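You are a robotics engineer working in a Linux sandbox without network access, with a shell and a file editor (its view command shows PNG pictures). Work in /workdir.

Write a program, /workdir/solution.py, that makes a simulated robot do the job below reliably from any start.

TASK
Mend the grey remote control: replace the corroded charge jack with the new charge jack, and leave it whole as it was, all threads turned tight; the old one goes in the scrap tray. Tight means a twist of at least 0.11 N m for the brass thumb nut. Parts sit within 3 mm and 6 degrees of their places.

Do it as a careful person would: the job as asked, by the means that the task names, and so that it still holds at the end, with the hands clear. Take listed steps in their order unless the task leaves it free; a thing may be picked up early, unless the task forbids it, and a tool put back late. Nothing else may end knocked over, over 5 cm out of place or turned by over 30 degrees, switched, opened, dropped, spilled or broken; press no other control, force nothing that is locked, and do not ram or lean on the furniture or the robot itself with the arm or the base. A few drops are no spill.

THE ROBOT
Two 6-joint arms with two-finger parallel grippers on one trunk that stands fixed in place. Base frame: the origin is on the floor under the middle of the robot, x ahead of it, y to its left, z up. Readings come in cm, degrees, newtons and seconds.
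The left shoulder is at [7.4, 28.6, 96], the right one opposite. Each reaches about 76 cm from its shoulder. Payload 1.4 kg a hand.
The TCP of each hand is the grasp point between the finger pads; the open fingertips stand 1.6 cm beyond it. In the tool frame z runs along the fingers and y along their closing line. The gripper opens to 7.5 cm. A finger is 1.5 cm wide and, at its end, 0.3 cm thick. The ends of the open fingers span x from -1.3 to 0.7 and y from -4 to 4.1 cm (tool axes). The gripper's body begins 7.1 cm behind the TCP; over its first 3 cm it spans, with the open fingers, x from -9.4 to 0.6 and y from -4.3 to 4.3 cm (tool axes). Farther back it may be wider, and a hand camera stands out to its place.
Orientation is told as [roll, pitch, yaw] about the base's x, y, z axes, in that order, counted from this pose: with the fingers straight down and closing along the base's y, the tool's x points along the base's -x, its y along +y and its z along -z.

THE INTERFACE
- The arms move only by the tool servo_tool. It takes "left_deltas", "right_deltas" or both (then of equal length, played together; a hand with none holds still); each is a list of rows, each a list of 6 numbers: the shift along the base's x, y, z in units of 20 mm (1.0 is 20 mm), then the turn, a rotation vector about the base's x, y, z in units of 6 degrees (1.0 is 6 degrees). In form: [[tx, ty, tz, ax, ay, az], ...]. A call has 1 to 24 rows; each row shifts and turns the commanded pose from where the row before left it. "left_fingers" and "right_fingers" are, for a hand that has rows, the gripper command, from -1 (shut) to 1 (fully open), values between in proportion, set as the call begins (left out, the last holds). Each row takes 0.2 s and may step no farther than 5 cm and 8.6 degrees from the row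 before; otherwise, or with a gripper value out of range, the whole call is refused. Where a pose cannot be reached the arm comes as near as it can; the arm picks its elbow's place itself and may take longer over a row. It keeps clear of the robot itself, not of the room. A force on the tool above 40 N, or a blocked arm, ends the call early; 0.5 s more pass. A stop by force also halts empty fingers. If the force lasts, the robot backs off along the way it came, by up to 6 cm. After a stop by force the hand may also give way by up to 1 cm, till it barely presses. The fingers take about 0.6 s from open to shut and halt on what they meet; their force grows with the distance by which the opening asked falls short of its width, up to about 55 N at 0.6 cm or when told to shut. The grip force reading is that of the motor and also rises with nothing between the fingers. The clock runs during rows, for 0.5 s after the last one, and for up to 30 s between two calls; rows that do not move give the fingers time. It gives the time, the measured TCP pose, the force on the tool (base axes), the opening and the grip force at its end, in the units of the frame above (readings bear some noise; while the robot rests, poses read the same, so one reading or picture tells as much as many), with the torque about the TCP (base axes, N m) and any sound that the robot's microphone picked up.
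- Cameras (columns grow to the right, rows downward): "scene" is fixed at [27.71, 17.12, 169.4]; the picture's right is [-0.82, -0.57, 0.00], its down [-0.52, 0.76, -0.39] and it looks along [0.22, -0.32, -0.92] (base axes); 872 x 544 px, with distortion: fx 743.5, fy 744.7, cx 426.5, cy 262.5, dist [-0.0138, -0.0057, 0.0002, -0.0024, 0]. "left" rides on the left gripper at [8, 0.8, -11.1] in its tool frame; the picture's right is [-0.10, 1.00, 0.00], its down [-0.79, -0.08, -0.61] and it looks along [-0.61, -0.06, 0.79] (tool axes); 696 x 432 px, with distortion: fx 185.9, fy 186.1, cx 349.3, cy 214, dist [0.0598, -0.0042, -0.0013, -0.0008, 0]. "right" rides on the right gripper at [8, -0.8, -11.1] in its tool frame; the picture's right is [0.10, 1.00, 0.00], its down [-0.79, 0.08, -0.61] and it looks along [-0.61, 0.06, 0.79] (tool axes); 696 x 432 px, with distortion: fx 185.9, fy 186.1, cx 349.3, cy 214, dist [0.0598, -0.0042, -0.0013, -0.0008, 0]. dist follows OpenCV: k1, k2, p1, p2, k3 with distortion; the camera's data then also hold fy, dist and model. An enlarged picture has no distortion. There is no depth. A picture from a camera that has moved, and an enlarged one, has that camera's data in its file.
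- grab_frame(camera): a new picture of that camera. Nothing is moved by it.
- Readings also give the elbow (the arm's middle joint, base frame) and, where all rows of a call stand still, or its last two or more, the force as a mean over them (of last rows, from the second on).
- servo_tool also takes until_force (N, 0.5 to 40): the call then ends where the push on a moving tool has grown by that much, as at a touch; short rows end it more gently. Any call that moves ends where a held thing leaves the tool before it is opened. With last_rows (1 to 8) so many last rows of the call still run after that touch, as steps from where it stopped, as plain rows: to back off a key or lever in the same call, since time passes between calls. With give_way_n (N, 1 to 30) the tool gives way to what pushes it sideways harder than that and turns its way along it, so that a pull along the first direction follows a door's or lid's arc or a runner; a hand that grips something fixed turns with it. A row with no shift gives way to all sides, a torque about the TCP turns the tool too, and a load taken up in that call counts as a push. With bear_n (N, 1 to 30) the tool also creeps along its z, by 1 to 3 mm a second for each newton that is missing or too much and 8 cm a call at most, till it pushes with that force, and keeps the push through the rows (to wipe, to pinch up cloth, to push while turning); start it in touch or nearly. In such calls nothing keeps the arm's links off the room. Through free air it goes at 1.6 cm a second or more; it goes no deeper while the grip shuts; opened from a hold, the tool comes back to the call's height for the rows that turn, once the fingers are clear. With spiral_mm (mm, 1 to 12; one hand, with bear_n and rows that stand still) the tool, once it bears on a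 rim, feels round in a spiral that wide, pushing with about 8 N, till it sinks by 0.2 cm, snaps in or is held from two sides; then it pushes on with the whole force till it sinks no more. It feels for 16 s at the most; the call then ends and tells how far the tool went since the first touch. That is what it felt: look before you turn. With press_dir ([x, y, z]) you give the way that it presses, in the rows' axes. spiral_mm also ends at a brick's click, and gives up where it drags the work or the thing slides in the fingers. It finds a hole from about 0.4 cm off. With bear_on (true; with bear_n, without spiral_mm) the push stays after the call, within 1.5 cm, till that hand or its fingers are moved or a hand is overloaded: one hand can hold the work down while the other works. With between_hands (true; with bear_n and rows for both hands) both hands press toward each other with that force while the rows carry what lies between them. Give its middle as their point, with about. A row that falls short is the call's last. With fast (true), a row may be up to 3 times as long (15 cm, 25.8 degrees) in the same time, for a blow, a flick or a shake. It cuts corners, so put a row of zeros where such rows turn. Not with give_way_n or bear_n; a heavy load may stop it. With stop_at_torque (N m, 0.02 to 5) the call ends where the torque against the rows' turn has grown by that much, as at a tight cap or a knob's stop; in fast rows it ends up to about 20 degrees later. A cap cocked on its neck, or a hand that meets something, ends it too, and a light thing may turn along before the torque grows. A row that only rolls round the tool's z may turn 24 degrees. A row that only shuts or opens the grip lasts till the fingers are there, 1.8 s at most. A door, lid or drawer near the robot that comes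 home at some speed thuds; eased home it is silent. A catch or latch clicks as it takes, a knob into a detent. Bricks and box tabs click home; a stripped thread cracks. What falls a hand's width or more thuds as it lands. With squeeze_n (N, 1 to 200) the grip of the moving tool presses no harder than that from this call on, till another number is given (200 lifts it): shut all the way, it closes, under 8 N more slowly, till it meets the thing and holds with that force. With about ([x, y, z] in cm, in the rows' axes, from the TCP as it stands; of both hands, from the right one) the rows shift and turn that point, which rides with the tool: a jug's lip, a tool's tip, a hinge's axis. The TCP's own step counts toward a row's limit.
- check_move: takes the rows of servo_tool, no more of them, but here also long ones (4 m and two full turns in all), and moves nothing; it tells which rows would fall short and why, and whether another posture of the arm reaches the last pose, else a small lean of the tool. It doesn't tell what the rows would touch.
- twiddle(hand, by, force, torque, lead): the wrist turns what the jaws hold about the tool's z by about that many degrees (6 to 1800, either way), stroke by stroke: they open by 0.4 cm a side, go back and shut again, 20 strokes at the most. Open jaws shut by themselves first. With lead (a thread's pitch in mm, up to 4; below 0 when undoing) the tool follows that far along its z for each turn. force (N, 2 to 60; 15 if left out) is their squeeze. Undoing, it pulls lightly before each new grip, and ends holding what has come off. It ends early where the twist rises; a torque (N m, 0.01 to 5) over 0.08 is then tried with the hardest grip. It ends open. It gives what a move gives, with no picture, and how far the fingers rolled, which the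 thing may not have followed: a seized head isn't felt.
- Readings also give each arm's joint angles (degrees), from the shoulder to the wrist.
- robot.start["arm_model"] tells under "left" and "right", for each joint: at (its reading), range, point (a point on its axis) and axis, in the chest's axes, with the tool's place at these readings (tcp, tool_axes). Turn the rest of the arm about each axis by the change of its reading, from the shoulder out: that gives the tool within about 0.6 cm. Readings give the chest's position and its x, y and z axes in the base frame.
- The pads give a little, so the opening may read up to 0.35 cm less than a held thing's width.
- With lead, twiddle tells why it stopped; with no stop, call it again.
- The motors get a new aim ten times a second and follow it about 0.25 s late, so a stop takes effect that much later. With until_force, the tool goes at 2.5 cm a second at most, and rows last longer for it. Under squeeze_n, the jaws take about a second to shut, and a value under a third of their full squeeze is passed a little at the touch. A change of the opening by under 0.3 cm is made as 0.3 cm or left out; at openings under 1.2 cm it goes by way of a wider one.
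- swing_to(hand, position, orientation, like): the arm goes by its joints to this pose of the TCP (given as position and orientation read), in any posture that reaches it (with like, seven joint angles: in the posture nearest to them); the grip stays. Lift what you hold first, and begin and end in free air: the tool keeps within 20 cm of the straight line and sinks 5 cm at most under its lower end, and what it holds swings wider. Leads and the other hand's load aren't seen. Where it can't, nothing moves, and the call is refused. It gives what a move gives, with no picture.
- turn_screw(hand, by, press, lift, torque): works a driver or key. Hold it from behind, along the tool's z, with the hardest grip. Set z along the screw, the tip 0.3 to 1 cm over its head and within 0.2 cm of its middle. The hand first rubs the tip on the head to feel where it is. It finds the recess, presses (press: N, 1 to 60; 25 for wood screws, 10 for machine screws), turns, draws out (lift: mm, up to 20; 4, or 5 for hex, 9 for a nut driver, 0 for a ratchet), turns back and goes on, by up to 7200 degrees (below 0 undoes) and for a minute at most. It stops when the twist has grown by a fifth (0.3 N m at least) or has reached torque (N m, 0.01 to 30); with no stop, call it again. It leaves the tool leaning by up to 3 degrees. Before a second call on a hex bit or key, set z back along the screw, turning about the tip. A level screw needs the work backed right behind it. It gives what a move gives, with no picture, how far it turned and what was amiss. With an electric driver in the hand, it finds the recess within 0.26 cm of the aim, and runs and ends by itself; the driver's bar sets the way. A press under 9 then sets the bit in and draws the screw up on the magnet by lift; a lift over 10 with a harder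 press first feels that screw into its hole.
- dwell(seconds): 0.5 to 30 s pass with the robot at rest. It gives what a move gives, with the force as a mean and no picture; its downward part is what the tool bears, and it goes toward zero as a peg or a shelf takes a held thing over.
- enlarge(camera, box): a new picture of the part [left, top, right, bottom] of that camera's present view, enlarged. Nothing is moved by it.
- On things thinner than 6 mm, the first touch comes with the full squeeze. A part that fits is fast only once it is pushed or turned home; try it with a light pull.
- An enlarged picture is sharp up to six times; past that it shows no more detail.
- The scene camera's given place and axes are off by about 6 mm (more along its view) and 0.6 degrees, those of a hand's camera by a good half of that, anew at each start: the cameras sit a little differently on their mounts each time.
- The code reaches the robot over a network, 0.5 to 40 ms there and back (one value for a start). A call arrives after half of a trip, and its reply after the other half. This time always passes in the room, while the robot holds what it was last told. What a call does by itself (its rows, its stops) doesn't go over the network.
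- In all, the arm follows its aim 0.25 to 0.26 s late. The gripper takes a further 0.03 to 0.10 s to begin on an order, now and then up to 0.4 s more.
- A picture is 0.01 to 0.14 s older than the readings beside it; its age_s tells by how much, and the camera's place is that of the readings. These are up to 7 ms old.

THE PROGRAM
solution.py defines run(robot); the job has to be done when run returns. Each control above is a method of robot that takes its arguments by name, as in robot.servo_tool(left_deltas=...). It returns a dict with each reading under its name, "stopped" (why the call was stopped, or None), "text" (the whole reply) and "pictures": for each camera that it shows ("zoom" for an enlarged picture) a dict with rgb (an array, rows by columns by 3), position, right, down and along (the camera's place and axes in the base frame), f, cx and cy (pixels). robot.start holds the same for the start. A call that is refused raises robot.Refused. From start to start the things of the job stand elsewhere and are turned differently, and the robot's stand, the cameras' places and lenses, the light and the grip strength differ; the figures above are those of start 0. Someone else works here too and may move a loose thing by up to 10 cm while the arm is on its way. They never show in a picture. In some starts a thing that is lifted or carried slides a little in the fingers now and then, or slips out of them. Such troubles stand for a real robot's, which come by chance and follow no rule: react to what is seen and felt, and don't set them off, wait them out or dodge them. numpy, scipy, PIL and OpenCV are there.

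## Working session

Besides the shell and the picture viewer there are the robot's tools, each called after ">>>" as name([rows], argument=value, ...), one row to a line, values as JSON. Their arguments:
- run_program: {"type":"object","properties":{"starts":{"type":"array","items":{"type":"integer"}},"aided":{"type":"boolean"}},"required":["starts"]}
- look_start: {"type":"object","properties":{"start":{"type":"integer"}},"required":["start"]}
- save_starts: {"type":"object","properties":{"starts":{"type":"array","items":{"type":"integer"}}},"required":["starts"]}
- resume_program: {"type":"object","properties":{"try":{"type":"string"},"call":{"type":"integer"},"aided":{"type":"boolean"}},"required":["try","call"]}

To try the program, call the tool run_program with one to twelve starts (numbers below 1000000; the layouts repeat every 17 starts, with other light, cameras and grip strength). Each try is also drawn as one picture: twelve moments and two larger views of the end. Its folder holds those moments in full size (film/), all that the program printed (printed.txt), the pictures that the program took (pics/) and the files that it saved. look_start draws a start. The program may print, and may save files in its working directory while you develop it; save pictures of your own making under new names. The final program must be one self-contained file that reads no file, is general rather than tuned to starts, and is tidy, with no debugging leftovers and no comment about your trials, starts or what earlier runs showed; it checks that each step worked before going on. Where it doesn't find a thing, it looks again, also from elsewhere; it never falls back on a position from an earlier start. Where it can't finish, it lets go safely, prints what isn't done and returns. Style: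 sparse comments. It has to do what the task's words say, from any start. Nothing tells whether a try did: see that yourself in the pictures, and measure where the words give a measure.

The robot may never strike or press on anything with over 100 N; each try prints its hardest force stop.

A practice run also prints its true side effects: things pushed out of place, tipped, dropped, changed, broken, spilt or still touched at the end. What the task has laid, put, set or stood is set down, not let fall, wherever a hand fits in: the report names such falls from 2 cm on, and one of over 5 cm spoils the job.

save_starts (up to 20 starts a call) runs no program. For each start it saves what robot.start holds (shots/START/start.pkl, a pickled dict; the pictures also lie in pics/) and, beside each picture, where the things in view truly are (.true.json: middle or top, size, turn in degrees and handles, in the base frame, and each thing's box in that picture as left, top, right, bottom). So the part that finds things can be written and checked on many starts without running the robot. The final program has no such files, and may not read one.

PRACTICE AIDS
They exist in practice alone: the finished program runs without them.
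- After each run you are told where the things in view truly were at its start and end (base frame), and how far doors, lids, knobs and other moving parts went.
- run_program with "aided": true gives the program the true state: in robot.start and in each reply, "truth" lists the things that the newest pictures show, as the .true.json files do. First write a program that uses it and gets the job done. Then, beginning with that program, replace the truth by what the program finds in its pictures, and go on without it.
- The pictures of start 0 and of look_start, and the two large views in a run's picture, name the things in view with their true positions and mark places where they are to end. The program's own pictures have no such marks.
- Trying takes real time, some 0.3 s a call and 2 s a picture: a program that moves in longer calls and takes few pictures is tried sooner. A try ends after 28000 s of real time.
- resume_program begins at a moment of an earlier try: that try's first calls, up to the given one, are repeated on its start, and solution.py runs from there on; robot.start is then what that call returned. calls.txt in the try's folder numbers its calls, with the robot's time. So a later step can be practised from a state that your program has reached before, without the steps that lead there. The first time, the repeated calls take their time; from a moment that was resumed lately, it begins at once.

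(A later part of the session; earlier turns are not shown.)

```bash
cd /workdir && cat src/c_vision.py src/d_arm.py
```

```text
# ---------------------------------------------------------------- vision

class Shot:
    """A picture; points are given to it in the camera's frame."""

    def __init__(self, picture):
        self.rgb = np.asarray(picture["rgb"], np.float32)
        self.f = picture["f"]
        self.centre = np.array([picture["cx"], picture["cy"]])
        self.k1, self.k2 = picture.get("dist", (0, 0))[:2]
        self.given = frame(picture["position"], [picture[k] for k in ("right", "down", "along")])
        self.size = np.array(self.rgb.shape[1::-1])
        self.clear = np.ones(self.rgb.shape[:2], np.uint8)

    def pixels(self, points):
        ray = points[..., :2] / np.maximum(points[..., 2:], 0.05)
        r2 = np.minimum((ray ** 2).sum(-1, keepdims=True), 6)
        return self.f * ray * (1 + self.k1 * r2 + self.k2 * r2 ** 2) + self.centre

    def hide(self, points, hull=True, border=2):
        outline = np.clip(self.pixels(points), -9000, 9000).round().astype(np.int32)
        outline = cv2.convexHull(outline) if hull else outline
        cv2.fillPoly(self.clear, [outline], 0)
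        cv2.polylines(self.clear, [outline], True, 0, 2 * border)

    def shows(self, uv):
        inside = ((uv > 3) & (uv < self.size - 4)).all(-1)
        at = np.where(inside[..., None], uv, 0).round().astype(int)
        return inside & (self.clear[at[..., 1], at[..., 0]] > 0)

    @staticmethod
    def facing(edges):
        return ((edges[:, 2] * edges[:, 0]).sum(1) < 0) & ((edges[:, 3] * edges[:, 0]).sum(1) >= 0)

    def share_shown(self, edges):
        return self.visible(edges)[0].sum() / self.facing(edges).sum()

    def visible(self, edges):
        """The samples that should show, with their pixels and inward normals."""
        uv = self.pixels(edges[:, 0])
        keep = self.facing(edges) & self.shows(uv) & (edges[:, 0, 2] > 1)
        along = self.pixels(edges[keep, 0] + 0.01 * edges[keep, 1]) - uv[keep]
        along /= norm(along, axis=1, keepdims=True) + 1e-12
        return keep, uv[keep], along[:, ::-1] * (1, -1)

    def offsets(self, uv, normals, colours, reach):
        """Distance along each normal to the nearest strong edge of the right colour."""
        s = np.arange(-reach - 2, reach + 2.01, 0.5)
        profile = 0
        for aside in (-1, 0, 1):
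            start = uv + aside * normals[:, ::-1] * (1, -1)
            at = (start[:, None] + normals[:, None] * s[:, None]).astype(np.float32)
            seen = cv2.remap(self.rgb, at[..., 0], at[..., 1], cv2.INTER_LINEAR,
                             borderMode=cv2.BORDER_REPLICATE)
            profile = profile + np.einsum("nsc,nc->ns", seen, colours) / 3
        slope = 2 * gaussian_filter1d(profile, 1.6, axis=1, order=1, mode="nearest")
        middle = slope[:, 1:-1]
        peak = (middle >= slope[:, :-2]) & (middle > slope[:, 2:]) & (abs(s[1:-1]) <= reach)
        score = np.where(peak, middle, 0) * np.exp(-0.5 * (s[1:-1] / reach) ** 2)
        rows, k = np.arange(len(uv)), score.argmax(1) + 1
        a, b, c = slope[rows, k - 1], slope[rows, k], slope[rows, k + 1]
        found = score.max(1) > 2.5
        return np.where(found, s[k] + 0.25 * (a - c) / np.minimum(a - 2 * b + c, -1e-6), 0), found

    def best_shifts(self, guesses, radius, coarse):
        """For each set of edge samples: how well it matches at best, and that shift in pixels."""
        small = cv2.GaussianBlur(np.sqrt(self.rgb + 10), (0, 0), 0.9 * coarse)[::coarse, ::coarse]
        r = int(np.ceil(radius / coarse))
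        slopes = np.pad(np.array(np.gradient(small, axis=(1, 0))), ((0, 0), (r, r + 1), (r, r + 1), (0, 0)))
        fields = {}
        for edges in guesses:
            keep, uv, normals = self.visible(edges)
            total = np.zeros((2 * r + 1, 2 * r + 1), np.float32)
            for (u, v), n, colour in zip((uv / coarse).round().astype(int), normals.astype(np.float32),
                                         map(tuple, edges[keep, 4])):
                if colour not in fields:
                    field = slopes @ np.float32(colour)
                    fields[colour] = field / (norm(field, axis=0) + 0.25)
                window = fields[colour][:, v:v + 2 * r + 1, u:u + 2 * r + 1]
                total += np.maximum(n[0] * window[0] + n[1] * window[1], 0) ** 2
            place = np.unravel_index(total.argmax(), total.shape)
            yield total.max() / (len(uv) + 10), (np.array(place[::-1]) - r) * float(coarse)

    def fit(self, view, edges, doubt, shift, coarse):
        """Pull an edge model with the pose `view` onto the picture, starting `shift` pixels aside."""
        D, matched = np.eye(4), None
        for reach in [0, *(coarse * np.array([4, 3, 3, 2.5, 2, 1.5, 1, 1, 0.75]))]:
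            T = view @ D
            seen = carried(T, edges)
            keep, uv, normals = self.visible(seen)
            if keep.sum() < 8:
                return D, 0.0, 0
            if reach:
                offset, found = self.offsets(uv, normals, seen[keep, 4], reach)
                weight = found / (1 + (offset / max(0.3 * coarse, reach / 3)) ** 2) ** 2
                matched = found & (abs(offset) < coarse / 2)
            else:
                offset, weight = normals @ shift, np.ones(len(uv))
            points = seen[keep, 0]
            pull = np.c_[normals, -(normals * points[:, :2]).sum(1) / points[:, 2]]
            pull = (pull * self.f / points[:, 2:]) @ T[:3, :3]
            J = np.c_[pull, np.cross(edges[keep, 0], pull)]
            weight = weight * (2 / coarse) ** 2
            step = np.linalg.solve(J.T @ (J * weight[:, None]) + np.diag(doubt ** -2.0),
                                   J.T @ (weight * offset) - gap(np.eye(4), D) / doubt ** 2)
            D = D @ pose(step[:3], step[3:])
        return D, matched.mean(), matched.sum()

    def match(self, view, edges, doubt, radius, guesses=(np.eye(4),), coarse=2):
        """Correct the pose `view` of an edge model; doubt is its uncertainty in its own axes.

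        Gives the correction, the share of the visible samples that match, and their number.
        """
        thinned = edges[::1 + self.visible(carried(view, edges))[0].sum() // 200]
        starts = zip(self.best_shifts([carried(view @ g, thinned) for g in guesses], radius, coarse), guesses)
        fits = []
        for (_, shift), guess in sorted(starts, key=lambda start: -start[0][0])[:4]:
            D, share, count = self.fit(view @ guess, edges, doubt, shift, coarse)
            fits.append((guess @ D, share, count))
        return max(fits, key=lambda found: found[1] * found[2] / (found[2] + 10))

    def colours(self, points):
        """The colours at these points, and whether each of them shows."""
        uv = self.pixels(points).astype(np.float32)
        smooth = cv2.GaussianBlur(self.rgb, (0, 0), 0.8)
        return cv2.remap(smooth, uv[..., 0], uv[..., 1], cv2.INTER_LINEAR), self.shows(uv) & (points[..., 2] > 1)


def grid(low, high, z, step):
    x, y = np.meshgrid(*(np.arange(a, b, step) for a, b in zip(low, high)))
    return np.dstack([x, y, np.full(x.shape, z)])


def blobs(mask, places, thin=3):
    """The places of each connected patch of a mask."""
    mask = cv2.morphologyEx(mask.astype(np.uint8), cv2.MORPH_OPEN, np.ones((thin, thin), np.uint8))
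    count, labels = cv2.connectedComponents(mask)
    return [places[labels == label] for label in range(1, count)]


def tints(rgb):
    """How much redder than green, and how much greener than blue, whatever the brightness."""
    logs = np.log(rgb + 8)
    return logs[..., 0] - logs[..., 1], logs[..., 1] - logs[..., 2]


def spot_remote(shot, camera, height):
    """The work frame that best explains a red clamp, a yellow pack and blue mat round the case."""
    step, half = 0.35, 17.5
    places = grid((5, -55), (85, 55), height + 7, step)
    rgb, shown = shot.colours(apply(inv(camera), places))
    redder, greener = tints(rgb)
    seen = np.dstack([(redder > 0.42) & (greener < 0.45 * redder), (greener > 0.55) & (redder < 0.55 * greener),
                      redder + greener < -0.2]) - (0.15, 0.15, 0.5)
    seen = (seen * shown[..., None]).astype(np.float32)
    middle, best = pose((5.1, 4.2, 0)), (-np.inf, None)
    for yaw in range(-180, 180, 4):
        local = apply(middle @ flat(0, 0, 0, -yaw), grid((-half, -half), (half, half), 0, step))
        within = lambda x, y, dx, dy: (abs(local[..., :2] - (x, y)) < (dx, dy)).all(-1) * 1.0
        expected = np.dstack([within(0, 2.1, 0.9, 4.9), 0.7 * within(0, 8.3, 1.4, 5),
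                              0.1 * within(5.1, 4.2, 11, 13) - 0.17 * within(5.1, 4.2, 8.3, 10)])
        _, score, _, (u, v) = cv2.minMaxLoc(cv2.matchTemplate(seen, expected.astype(np.float32), cv2.TM_CCORR))
        if score * step ** 2 > best[0]:
            best = (score * step ** 2, flat(*(places[v, u, :2] + half), height, yaw) @ inv(middle))
    return best


# ---------------------------------------------------------------- arms

class Chain:
    MOVING = [0, 1, 3, 4, 5, 6]

    def __init__(self, model, chest):
        self.start = np.radians(model["at"])[self.MOVING]
        self.points = np.array(model["point"])[self.MOVING] + chest
        axes = np.array(model["axis"])[self.MOVING]
        self.axes = axes / norm(axes, axis=1, keepdims=True)
        self.home = frame(np.add(model["tcp"], chest), model["tool_axes"])
        self.low, self.high = np.radians(model["range"])[self.MOVING].T + [[4 * DEG], [-4 * DEG]]
        self.low[2] = 30 * DEG  # the elbow stays well bent
        self.neutral = np.array([25, 35, 80, 60, 90, 0]) * DEG

    def forward(self, q):
        """Tool pose and its Jacobian."""
        T, points, axes = np.eye(4), [], []
        for point, axis, angle in zip(self.points, self.axes, q - self.start):
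            points.append(apply(T, point))
            axes.append(T[:3, :3] @ axis)
            joint = pose(turn=axis * angle)
            joint[:3, 3] = point - joint[:3, :3] @ point
            T = T @ joint
        T = T @ self.home
        return T, np.c_[np.cross(axes, T[:3, 3] - points), axes].T


def solve(forward, goal, q):
    """Joint angles at which forward gives the goal, or None."""
    for _ in range(30):
        T, J = forward(q)
        error = gap(T, goal)
        if abs(error).max() < 1e-5:
            return q
        step = np.linalg.lstsq(J, error, rcond=None)[0]
        q = q + step * min(1, 0.4 / abs(step).max())
        q[2] = max(q[2], 20 * DEG)
    return None


def eased(n):
    return np.r_[np.arange(1, n), n - 0.4, n - 0.1, n] / n


SAFE_HEIGHT = 11.5


class Arm:
    STIFFNESS = np.array([8000, 8000, 8000, 1000, 1000, 1000])  # N cm per radian
    JERK = np.array([0.14, 0.2, 0.3, 0.07, 0.05, 0.1]) * DEG  # scatter of a small move
    SUBSETS = [np.array(s) for s in itertools.product((False, True), repeat=6) if any(s)]

    def __init__(self, robot, name):
        start = robot.start
        self.robot, self.name = robot, name
        self.side = 1 if name == "left" else -1
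        self.chain = Chain(start["arm_model"][name], start["chest position"])
        self.q = self.chain.start
        self.note(start)
        self.command = self.read
        self.wide = Shot(start["pictures"][name])
        self.mount = inv(self.read) @ self.wide.given
        self.lag = np.array([[0.6, 1.6, 0.75, 1.05, 1.1, 0.95], [0.6, 2.0, 1.05, 1.05, 1.1, 0.95]]) * DEG
        self.locate(np.eye(4))
        self.load = self.held = None
        self.aim = self.way = self.push = None

    def note(self, reply):
        get = lambda key: np.array(reply[f"{self.name}_{key}"], float)
        turn = Rotation.from_euler("xyz", get("orientation"), degrees=True).as_rotvec()
        self.read = pose(get("position"), turn) @ FINGERS_DOWN
        told = np.radians(get("joint angles"))[Chain.MOVING]
        exact = solve(self.chain.forward, self.read, told)
        self.q = told if exact is None else exact
        self.width, self.squeeze = float(get("grip_width")), float(get("grip_force"))
        self.force, self.torque = get("ft_force"), get("wrist_torque")
        self.heard = str(reply.get("heard") or "")
        self.reply = reply  # LOG
        return reply

    # Where the tool truly is: the readings, plus joint offsets learnt from pictures.

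    def locate(self, work):
        self.to_work = inv(work)
        self.bias = np.zeros(10)
        self.bias_doubt = np.diag(np.r_[np.full(6, 2 * DEG), 2, 2, 0.7, 5 * DEG] ** 2)
        self.trim = np.eye(4)
        self.fixes = []

    def modelled(self, q, bias):
        T, J = self.chain.forward(q + bias[:6])
        W = pose(bias[6:9], (0, 0, bias[9])) @ self.to_work
        return W @ T, np.r_[W[:3, :3] @ J[:3], W[:3, :3] @ J[3:]]

    def true(self, q):
        T, J = self.modelled(q, self.bias)
        return T @ self.trim, J

    @property
    def tool(self):
        return self.true(self.q)[0]

    @property
    def camera(self):
        return self.tool @ self.mount

    def learn(self, q, camera):
        tool, before, P = camera @ inv(self.mount), self.bias, self.bias_doubt
        for _ in range(3):
            T = self.modelled(q, self.bias)[0]
            H = np.array([gap(T, self.modelled(q, self.bias + d)[0]) for d in 1e-4 * np.eye(10)]).T / 1e-4
            gain = P @ H.T @ inv(H @ P @ H.T + np.diag(spread(0.1, 0.25) ** 2))
            self.bias = before + gain @ (gap(T, tool) + H @ (self.bias - before))
        drift = np.r_[np.full(6, 0.03 * DEG), 0.02, 0.02, 0, 0.03 * DEG]
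        self.bias_doubt = P - gain @ H @ P + np.diag(drift ** 2)
        self.trim = inv(self.modelled(q, self.bias)[0]) @ tool
        self.fixes.append((q, camera))

    def zoom(self, points, masked=True):
        """An enlarged picture of these points, given in the tool's frame."""
        uv = np.clip(self.wide.pixels(apply(inv(self.mount), points)), 0, self.wide.size)
        half = np.maximum(np.ptp(uv, axis=0) / 2, self.wide.size / 12)
        middle = np.clip((uv.max(0) + uv.min(0)) / 2, half, self.wide.size - half)
        box = [int(v) for v in (*(middle - half), *(middle + half))]
        shot = Shot(self.robot.enlarge(camera=self.name, box=box)["pictures"]["zoom"])
        if masked:
            self.mask(shot)
        return shot

    def mask(self, shot):
        for outline in finger_outlines(self.width):
            shot.hide(apply(inv(self.mount), outline), hull=False)
        shot.hide(apply(inv(self.mount), corners((-9.4, -4.6, -13), (0.7, 4.6, -6.6))))

    def fix(self):
        """Find the tool's true pose from the remote's edges, if they are in view."""
        view, edges = inv(self.mount), carried(inv(self.tool), REMOTE_EDGES)
        self.wide.clear[:] = 1
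        self.mask(self.wide)
        keep, uv, _ = self.wide.visible(carried(view, edges))
        near = edges[keep, 0][(abs(uv - self.wide.centre + (0, 30)) < (200, 130)).all(1)]
        if keep.sum() < 110 or self.camera[2, 3] < 12:
            return False
        for wide_search in (not self.fixes or len(near) < 110, True):
            if wide_search:
                shot = self.zoom(np.concatenate([edges[keep, 0] + c for c in corners((-3, -3, 0), (3, 3, 0))]))
                guesses = [pose((0, 0, z), (0, 0, a * DEG)) for z in range(-2, 3) for a in range(-12, 13, 3)]
                search = spread(3, 4), 0.25 * shot.f, guesses
            else:
                shot = self.zoom(np.concatenate([near + 0.5, near - 0.5]))
                search = spread(0.5, 0.5), 0.05 * shot.f
            if self.load:
                shot.hide(apply(view @ self.held, self.load.corners()))
            D, share, count = shot.match(view, edges, *search)
            LOG(self, "fix", gap(np.eye(4), D), share, count, shot)
            if share > 0.5 and count > 70:
                self.learn(self.q, self.tool @ inv(D) @ self.mount)
                return True
        return False

    def find_fingers(self):
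        """Correct the camera's place on the hand from where it sees the open fingers."""
        shot = self.zoom(corners((-1, -5.5, -3), (1.5, 5.5, 2.5)), masked=False)
        guesses = [pose(self.mount[:3, 2] * d) for d in np.arange(-1.2, 1.3, 0.3)]
        D, share, _ = shot.match(inv(self.mount), finger_edges(self.width), spread(1, 0.15), 0.08 * shot.f, guesses)
        LOG(self, "fingers", gap(np.eye(4), D), share, _, shot)
        if share > 0.6:
            self.mount, fixes = inv(D) @ self.mount, self.fixes
            self.locate(inv(self.to_work))
            for q, camera in fixes:
                self.learn(q, camera)
        return share > 0.6

    # Moving: every joint sticks until its command leads by that joint's lag.

    def posture(self, goal, q=None):
        q = solve(self.true, goal, self.chain.neutral if q is None else q)
        return q if q is not None and (q >= self.chain.low).all() and (q <= self.chain.high).all() else None

    def leant(self, T, degrees):
        """The pose with the wrist leant toward the shoulder."""
        tips = apply(T, TIPS)
        axis = np.cross(UP, apply(self.to_work, self.chain.points[0]) - tips)
        return turned(T, axis / norm(axis) * degrees * DEG, tips)

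    def above(self, T, height):
        """A posture with the fingertips over those of T, at this height or more."""
        T = raised(T, max(0, height - apply(T, TIPS)[2]))
        for degrees in range(0, 50, 6):
            q = self.posture(self.leant(T, degrees))
            if q is not None:
                return q
        raise Trouble(f"a place is out of the {self.name} arm's reach")

    def send(self, commands, opening=None, **options):
        rows = []
        longest = np.array([4.5, 8.2 * DEG]) * (3 if options.get("fast") else 1)
        for q in commands:
            T = self.chain.forward(q)[0]
            step = gap(self.command, T)
            n = int((norm(step.reshape(2, 3), axis=1) / longest).max()) + 1
            rows += [(step / n / spread(2, 6)).tolist()] * n
            self.command = T
        if opening is not None:
            options[f"{self.name}_fingers"] = float(np.clip(opening / 3.75 - 1, -1, 1))
        rows = rows or [[0.0] * 6]
        for i in range(0, len(rows), 24):
            reply = self.note(self.robot.servo_tool(**{f"{self.name}_deltas": rows[i:i + 24]}, **options))
            why = reply["stopped"] or next((key for key in reply if "out of reach" in key), None)
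            if why:
                LOG(self, "STOP", reply["text"])
                self.halt()
                raise Trouble(f"the {self.name} arm stopped: {why}")

    def halt(self):
        """After a call that ended early, give the arm a known command again."""
        self.aim, self.command = None, self.chain.forward(self.q + self.lead(0))[0]
        angles = Rotation.from_matrix((self.command @ FINGERS_DOWN)[:3, :3]).as_euler("xyz", degrees=True)
        try:
            self.note(self.robot.swing_to(hand=self.name, position=self.command[:3, 3].tolist(),
                                          orientation=angles.tolist(),
                                          like=np.insert(self.q / DEG, 2, 0).tolist()))
        except self.robot.Refused:
            self.command = self.read

    def lead(self, way):
        """The command's lead for joints going this way (-1 to 1 each)."""
        return (self.lag[0] - self.lag[1]) / 2 + way * self.lag.mean(0)

    def strain(self, q, force=(0, 0, 0), twist=0.0, point=TIPS):
        """The further lead that bears the load and exerts a force (N) and a twist (N m)."""
        T, J = self.true(q)
        force = np.add(force, (0, 0, self.load.weight if self.load else 0))
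        torque = np.cross(T[:3, :3] @ point, force) + (0, 0, 100 * twist)
        return J.T @ np.r_[force, torque] / self.STIFFNESS

    def follow(self, path, learn=False, force=(0, 0, 0), **options):
        """Run through joint postures, then take the strain off the joints."""
        aim, way, commands = self.q, np.zeros(6), []
        for q in path:
            going = (abs(q - aim) > self.JERK / 2) | ((q - aim) * way > 0)
            way = np.where(going, np.sign(q - aim), way)
            lead = self.lead(way) + self.strain(q, force)
            if len(path) > 1 and not commands:
                commands.append(aim + lead)
            aim = np.where(going, q, aim)
            commands.append(aim + lead)
        before, self.aim = self.q, None
        self.send(commands + commands[-1:] * 2 + [aim + self.lead(0) + self.strain(aim)], **options)
        LOG(self, "DATA", before, path, commands[-1], way, learn)
        if learn:
            for j in np.flatnonzero(way):
                short = (aim[j] - self.q[j]) * way[j]
                self.lag[int(way[j] < 0), j] += np.clip(0.5 * short, -0.25 * DEG, 0.25 * DEG)

    def line_to(self, goal, step, q):
        """Postures along a straight line, slowing toward its end."""
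        start = self.true(q)[0]
        way = gap(start, goal)
        n = int(max(norm(way[:3]) / step, norm(way[3:]) / (7 * DEG))) + 1
        path = []
        for share in eased(n):
            q = solve(self.true, advanced(start, way * share), q)
            if q is None:
                raise Trouble(f"a place is out of the {self.name} arm's reach")
            path.append(q)
        return path

    def go(self, goal, step=1.5, **options):
        self.follow(self.line_to(goal, step, self.q), **options)
        LOG(self, "go", gap(self.tool, goal))

    def travel(self, goal, height=SAFE_HEIGHT, **options):
        """Rise, cross over by the joints, and come down to the goal."""
        here, there = apply(self.tool, TIPS), apply(goal, TIPS)
        if norm((there - here)[:2]) < 1.2 and norm(gap(self.tool, goal)[3:]) < 10 * DEG:
            height = max(here[2], there[2])
        up, over = self.above(self.tool, height), self.above(goal, height)
        n = int(abs((over - up) / (np.array([4, 4, 5, 7, 7, 7]) * DEG)).max()) + 1
        path = self.line_to(self.true(up)[0], 1.5, self.q)
        for share in eased(n):
            q = up + (over - up) * share
            T = self.true(q)[0]
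            path.append(q if apply(T, TIPS)[2] > height - 0.3 else self.above(T, height))
        if there[2] < height:
            path += self.line_to(self.true(self.above(goal, 0))[0], 1.5, over)
        self.follow(path, True, **options)
        LOG(self, "travel", gap(self.tool, goal))

    def drive(self, stages, point=TIPS):
        """Move in contact. A stage is a goal, the force to exert there and a number of rows."""
        if self.aim is None:
            self.aim, self.way, self.push = self.q, np.zeros(6), self.strain(self.q)
        commands = []
        for goal, force, rows in stages:
            q = self.line_to(goal, 5, self.aim)[-1]
            step, push = q - self.aim, self.strain(q, force, point=point)
            self.way = np.where(abs(step) > 0.15 * DEG, np.sign(step), self.way * (0, 1, 1, 0, 0, 0))
            commands += list(np.linspace(self.aim + self.push, q + push, rows + 1)[1:] + self.lead(self.way))
            self.aim, self.push = q, push
        self.send(commands + commands[-1:])
        LOG(self, "drive", gap(goal, self.tool), force, self.force, self.width, self.heard)

    def jacobian(self, point):
        T, J = self.true(self.q)
        J[:3] += np.cross(J[3:].T, T[:3, :3] @ point).T
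        return J

    def straight_pull(self):
        """A pull of 1 N upward, aimed so that the hand springs nearly straight up when it comes free."""
        J = self.jacobian(TIPS)[:3]
        force = np.linalg.solve(J / self.STIFFNESS @ J.T, UP)
        return force / force[2] * (0.7, 0.7, 1)

    def relax(self):
        self.aim = None
        self.send([self.q + self.lead(0) + self.strain(self.q)])

    def miss(self, goal, point):
        return gap(self.tool @ pose(point), goal @ pose(point))

    def nudge(self, goal, slack, point):
        """One small move, by those joints that give the best chance of ending within the slack."""
        A, wanted = self.jacobian(point) / slack[:, None], self.miss(goal, point) / slack
        options = []
        for moving in self.SUBSETS:
            step = np.zeros(6)
            B = A[:, moving]
            step[moving] = np.linalg.solve(B.T @ B + np.diag((0.03 * norm(B, axis=0)) ** 2), B.T @ wanted)
            step[abs(step) < self.JERK / 2] = 0
            scatter = np.hypot(norm(A * (step != 0) * (self.JERK + 0.03 * abs(step)), axis=1), 0.2)
            left = abs(A @ step - wanted)
            options.append(((log_ndtr((1 - left) / scatter) + log_ndtr((1 + left) / scatter)).sum(), step))
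        step = max(options, key=lambda option: option[0])[1]
        before = self.q  # LOG
        self.follow([self.q + step], True)
        LOG(self, "nudge", self.miss(goal, point), step / DEG, (self.q - before) / DEG)

    def settle(self, goal, slack, point=TIPS, tries=6):
        for _ in range(tries):
            if (abs(self.miss(goal, point)) < slack).all():
                return True
            self.nudge(goal, slack, point)
        return (abs(self.miss(goal, point)) < slack).all()

    def align(self, goal, slack, point=TIPS, looks=5):
        """Settle on the goal until a picture confirms it."""
        for _ in range(looks):
            self.fix()
            if (abs(self.miss(goal, point)) < slack).all():
                return True
            self.settle(goal, 0.8 * slack, point, 3)
        return False

    def grip(self, opening, **options):
        self.send([], opening, **options)
        LOG(self, "grip", self.width, self.squeeze)
```

```bash
cd /workdir && cat src/e_bench.py
```

```text
# ---------------------------------------------------------------- finding, picking and placing

def slack(x, y, z, degrees=1.5):
    return spread(np.array([x, y, z]), degrees)


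class Bench:
    VIEWS = [(3, 14, 19, 0), (-2, 10, 16, -35), (10, 16, 15, -60), (-4, 3, 15, -80), (12, 18, 17, 0)]
    SQUEEZE = 35

    def __init__(self, robot):
        self.robot = robot
        self.left, self.right = self.arms = Arm(robot, "left"), Arm(robot, "right")
        self.parts = self.nut, self.clamp, self.pack, self.old, self.new, self.tray = make_parts()
        for part in self.parts[:4]:
            part.pose = part.seat
        self.resting = set()

    def rest(self, arm):
        if arm not in self.resting:
            arm.travel(arm.to_work @ hand_at(29, 36 * arm.side, BENCH_HEIGHT + 19, -20 * arm.side, -11))
            self.resting.add(arm)

    def use(self, arm):
        """Give this arm the room."""
        self.rest(self.right if arm is self.left else self.left)
        self.resting.discard(arm)
        return arm

    def views(self, arm):
        """Take the hand from one view of its side of the mat to the next."""
        for x, y, z, yaw in self.VIEWS:
            self.use(arm).travel(hand_at(x, 4 + y * arm.side, z, yaw * arm.side, -5), 14, opening=7.5)
            yield

    def get_bearings(self):
        pictures = dict(self.robot.start["pictures"])
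        for height in BENCH_HEIGHT + np.array([0, 0, 4, -4]):
            shots = {name: Shot(pictures[name]) for name in ("scene", "left", "right")}
            for arm in self.arms:
                arm.mask(shots[arm.name])
            _, work = max((spot_remote(s, s.given, height) for s in shots.values()), key=lambda found: found[0])
            for arm in self.arms:
                arm.locate(work)
            if all(self.calibrate(arm, height) for arm in self.arms):
                return
            for arm in self.arms:
                self.rest(arm)
            for name in shots:
                pictures[name] = self.robot.grab_frame(camera=name)["pictures"][name]
        raise Trouble("the remote control was not found")

    def calibrate(self, arm, height):
        for _ in self.views(arm):
            shot = Shot(self.robot.grab_frame(camera=arm.name)["pictures"][arm.name])
            arm.mask(shot)
            score, work = spot_remote(shot, shot.given, height)
            LOG(arm, "spot", score, work)
            if score > 12:
                arm.locate(work)
            if arm.fix():
                break
        else:
            return False
        self.scan(arm, [part for part in self.parts if part.pose is None])
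        for x, y, yaw in ((-3, 19, 0), (-3, 15, 20), (0, 22, -15)):
            arm.travel(hand_at(x, 4 + y * arm.side, 9, yaw * arm.side))
            if arm.find_fingers():
                return True
        return False

    # Seeing the parts.

    def picture(self, arm, points, behind_remote=True):
        shot = arm.zoom(apply(inv(arm.tool), points))
        for _, low, high in REMOTE_BOXES if behind_remote else ():
            shot.hide(apply(inv(arm.camera), corners(low, high)))
        return shot

    def sight(self, arm, part, place, turns=(-10, -5, 0, 5, 10), reach=1.5):
        """Fit the part near this pose. Gives the pose, the share that matches and the share in view."""
        shot = self.picture(arm, apply(place, part.corners(np.array([reach, reach, 0.5]))), place[2, 3] < 2.5)
        view, middle = inv(arm.camera) @ place, part.box.mean(0)
        scale = shot.f / apply(view, middle)[2]
        guesses = [turned(pose((0, 0, z)), (0, 0, turn * DEG), middle)
                   for turn in ([0] if part.round else turns) for z in ((-0.6, 0, 0.6) if len(turns) < 9 else (0,))]
        doubt = np.r_[1, 1, 0.3, np.radians([0.7, 0.7, 0.1 if part.round else 8])]
        D, share, _ = shot.match(view, part.edges, doubt, reach * scale, guesses, max(2, round(scale / 20)))
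        shown = shot.share_shown(carried(view @ D, part.edges))
        LOG(arm, "sight", part.name, place @ D, share, shown, shot, TRUTH(arm, part))
        return place @ D, share, shown

    def scan(self, arm, wanted):
        """Look for these parts among all that isn't blue on the mat."""
        if not wanted:
            return
        places = grid(np.add(MAT[0], 0.5), np.add(MAT[1], -0.5), 0.7, 0.15)
        rgb, shown = self.picture(arm, places[::10, ::10].reshape(-1, 3)).colours(apply(inv(arm.camera), places))
        warmth = sum(tints(rgb))
        for blob in blobs(shown & (warmth > 0.55 * np.percentile(warmth[shown], 30)), places[..., :2], 5):
            middle, sides, _ = cv2.minAreaRect(blob.astype(np.float32))
            if clearance([(*middle, 0.7)], self.obstacles()) < 0:
                continue
            for part in wanted:
                if part.pose is None and all(0.5 * a < b < a + 3 for a, b in zip(part.size, sorted(sides))):
                    guess = flat(*middle) @ pose(-part.box.mean(0) * (1, 1, 0))
                    place, share, shown = self.sight(arm, part, guess, range(0, 360, 8), 1 + part.size[1] / 2)
                    if share > 0.62 and shown > 0.6:
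                        part.pose = place
                        break

    def find(self, part):
        arms = self.arms if part.yaw < 0 or part is self.tray else self.arms[::-1]
        for arm in arms if part.pose is None else ():
            for _ in self.views(arm):
                arm.fix()
                self.scan(arm, [part])
                if part.pose is not None:
                    return
        if part.pose is None:
            raise Trouble(f"the {part.name} was not found")

    def check(self, arm, part):
        """Make sure that the part still lies where it was, and note its pose exactly."""
        place, share, shown = self.sight(arm, part, part.pose)
        if shown < 0.45:
            return
        shift = gap(part.pose, place)
        part.pose = place if share > 0.55 else None
        if part.pose is None or norm(shift[:2]) > 1.5 or abs(shift[5]) > 15 * DEG:
            raise Trouble(f"the {part.name} has moved")

    def check_load(self, arm):
        """See how the part sits in the fingers now."""
        part, tips = arm.load, pose(TIPS)
        if arm.width < part.size[0] - 0.5:
            raise Trouble(f"the {part.name} slipped from the fingers")
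        shot = arm.zoom(apply(arm.held, part.corners(0.8)))
        edges = carried(inv(tips) @ arm.held, part.edges)
        scale = shot.f / 14
        guesses = [pose((0, 0, z), (0, turn * DEG, 0)) for z in (0, 0.4) for turn in ([0] if part.round else (0, -6, 6))]
        doubt = np.r_[0.15, 0.05, 0.2, np.radians([0.5, 1 if part.round else 4, 0.5])]
        D, share, _ = shot.match(inv(arm.mount) @ tips, edges, doubt, 0.5 * scale, guesses, max(2, round(scale / 20)))
        LOG(arm, "load", gap(np.eye(4), D), share, _, shot, arm.tool @ tips @ D @ inv(tips) @ arm.held, TRUTH(arm, part))
        if share > 0.55:
            arm.held = tips @ D @ inv(tips) @ arm.held

    # Choosing grips and places.

    def obstacles(self, but=None):
        return REMOTE_BOXES + [(p.pose, *p.box) for p in self.parts if p.pose is not None and p is not but]

    def choose(self, options, but):
        """Of options (cost, opening, arm, tool pose, ...) the cheapest that is in reach and has room."""
        points, boxes = {width: hand_points(width) for width in {o[1] for o in options}}, self.obstacles(but)
        rated = [(clearance(apply(o[3], points[o[1]]), boxes), o) for o in options]
        for room, option in sorted(rated, key=lambda pair: pair[1][0] + 2.5 / np.clip(pair[0], 0.1, 1.2)):
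            if room > 0.1 and all(option[2].posture(raised(option[3], h)) is not None for h in (-1, 3)):
                LOG(option[2], "choose", option[0], room, option[3] @ FINGERS_DOWN)
                return option[1:]
        raise Trouble("no hand has room there")

    def seat_pitch(self, arm, part):
        """The least lean at which the hand reaches the part's seat."""
        for pitch in (-11, -15, -19, -23, -27, -31):
            if arm.posture(raised(part.seat, 3) @ part.grip(pitch)) is not None:
                return pitch
        raise Trouble(f"the {part.name}'s place is out of reach")

    def grip_options(self, arm, part, pitch):
        """The grip that fitting takes, and dearer ones that only serve to move the part."""
        turns = range(0, 360, 20 if part.round else 180 if part.size[1] > 5 else 90)
        for hand, turn, lean, roll in itertools.product(self.arms, turns, {pitch, 0, -11, -25, -38}, (0, -15, 15)):
            fits = hand is arm and (turn == 0 or part.round) and lean == pitch and roll == 0
            grip = part.grip(lean, turn)
            axis = flat(0, 0, 0, part.yaw + turn)[:3, 0]
            rolled = turned(raised(grip, abs(roll) / 50), axis * roll * DEG, apply(grip, TIPS))
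            cost = abs(yaw_of(part.pose @ grip) - part.yaw) / 300 if fits else 3 + abs(lean + 11) / 40 + abs(roll) / 20
            yield cost, part.across(grip) + 1.4, hand, part.pose @ rolled, rolled, grip, fits

    def close_on(self, arm, part, goal, grip):
        """Shut the fingers on the part, which has the grip `grip` with the tool at `goal`."""
        across = part.across(grip)
        error = gap(np.eye(4), inv(arm.tool) @ goal) * (1, 0, 1, 0, 1, 0)
        arm.grip(0, squeeze_n=self.SQUEEZE)
        if abs(arm.width - across + 0.1) > 0.3:
            arm.grip(across + 1.2)
            raise Trouble(f"the fingers missed the {part.name}")
        arm.load, arm.held, part.pose = part, advanced(np.eye(4), error) @ inv(grip), None

    def release(self, arm):
        part, arm.load = arm.load, None
        part.pose = arm.tool @ arm.held
        arm.relax()
        arm.grip(arm.width + 1.1)
        return part

    def pick(self, arm, part, pitch):
        """Take the part from the mat with the grip for fitting it, moving it first if need be."""
        for _ in range(3):
            self.find(part)
            opening, hand, _, rolled, grip, fits = self.choose([*self.grip_options(arm, part, pitch)], part)
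            self.use(hand).travel(raised(part.pose @ rolled, part.size[2] + 1.5), opening=opening)
            hand.fix()
            for height in (part.size[2] - 0.3, 0):
                self.check(hand, part)
                hand.go(raised(part.pose @ rolled, height), 0.5)
                hand.settle(raised(part.pose @ rolled, height), slack(0.2, 0.2, 0.3 if height else 0.12, 2.5))
            self.check(hand, part)
            hand.settle(part.pose @ rolled, slack(0.12, 0.12, 0.1, 2.5))
            self.close_on(hand, part, part.pose @ rolled, grip)
            hand.go(raised(hand.tool, 1.5), 0.5)
            self.check_load(hand)
            if fits:
                return
            self.park(hand, (arm, pitch))
        raise Trouble(f"the {part.name} could not be gripped the right way")

    def set_down(self, arm, goal):
        arm.travel(raised(goal, 1.5))
        self.check_load(arm)
        for depth in (0.7, 1.3, 1.9):
            arm.go(raised(goal, -depth), 0.35)
            if arm.tool[2, 3] > goal[2, 3] - depth + 0.35:
                break
        part = self.release(arm)
        part.pose = flat(*part.pose[:3, 3], yaw_of(part.pose))
        arm.go(raised(arm.tool, part.size[2] + 0.5), 0.6)
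        place, share, shown = self.sight(arm, part, part.pose)
        if share > 0.55 and shown > 0.45:
            part.pose = place

    def park(self, arm, next_grip=None):
        """Set the part in the hand down on a free spot from which it can be taken for fitting."""
        part = arm.load
        taker, pitch = next_grip or (arm, self.seat_pitch(arm, part))
        liked = {self.nut: (-5, -16), self.clamp: (1, -18), self.pack: (8, -17)}.get(part, (-2, 22))
        boxes, points, options = self.obstacles(), hand_points(part.size[0] + 1.6), []
        for spot, yaw in itertools.product(grid((-6, -22), (15, 28), 0, 1).reshape(-1, 3), (0, -30, 30, 60, 90)):
            place = flat(*spot, yaw)
            outline = apply(place, part.corners())
            if ((outline[:, :2] > np.add(MAT[0], 1.5)) & (outline[:, :2] < np.add(MAT[1], -1.5))).all():
                options.append((norm(spot[:2] - liked) / 10 + abs(yaw) / 40, place))
        for cost, place in sorted(options, key=lambda option: option[0]):
            goal, again = place @ inv(arm.held), place @ part.grip(pitch)
            body = np.r_[apply(place, part.corners(0.8)), apply(goal, points), apply(again, points)]
            if clearance(body, boxes) > 1.2 and all(hand.posture(raised(T, h)) is not None for h in (-1, 3.5)
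                                                    for hand, T in ((arm, goal), (taker, again))):
                LOG(arm, "park", part.name, place)
                return self.set_down(arm, goal)
        raise Trouble(f"there is no free spot for the {part.name}")
```

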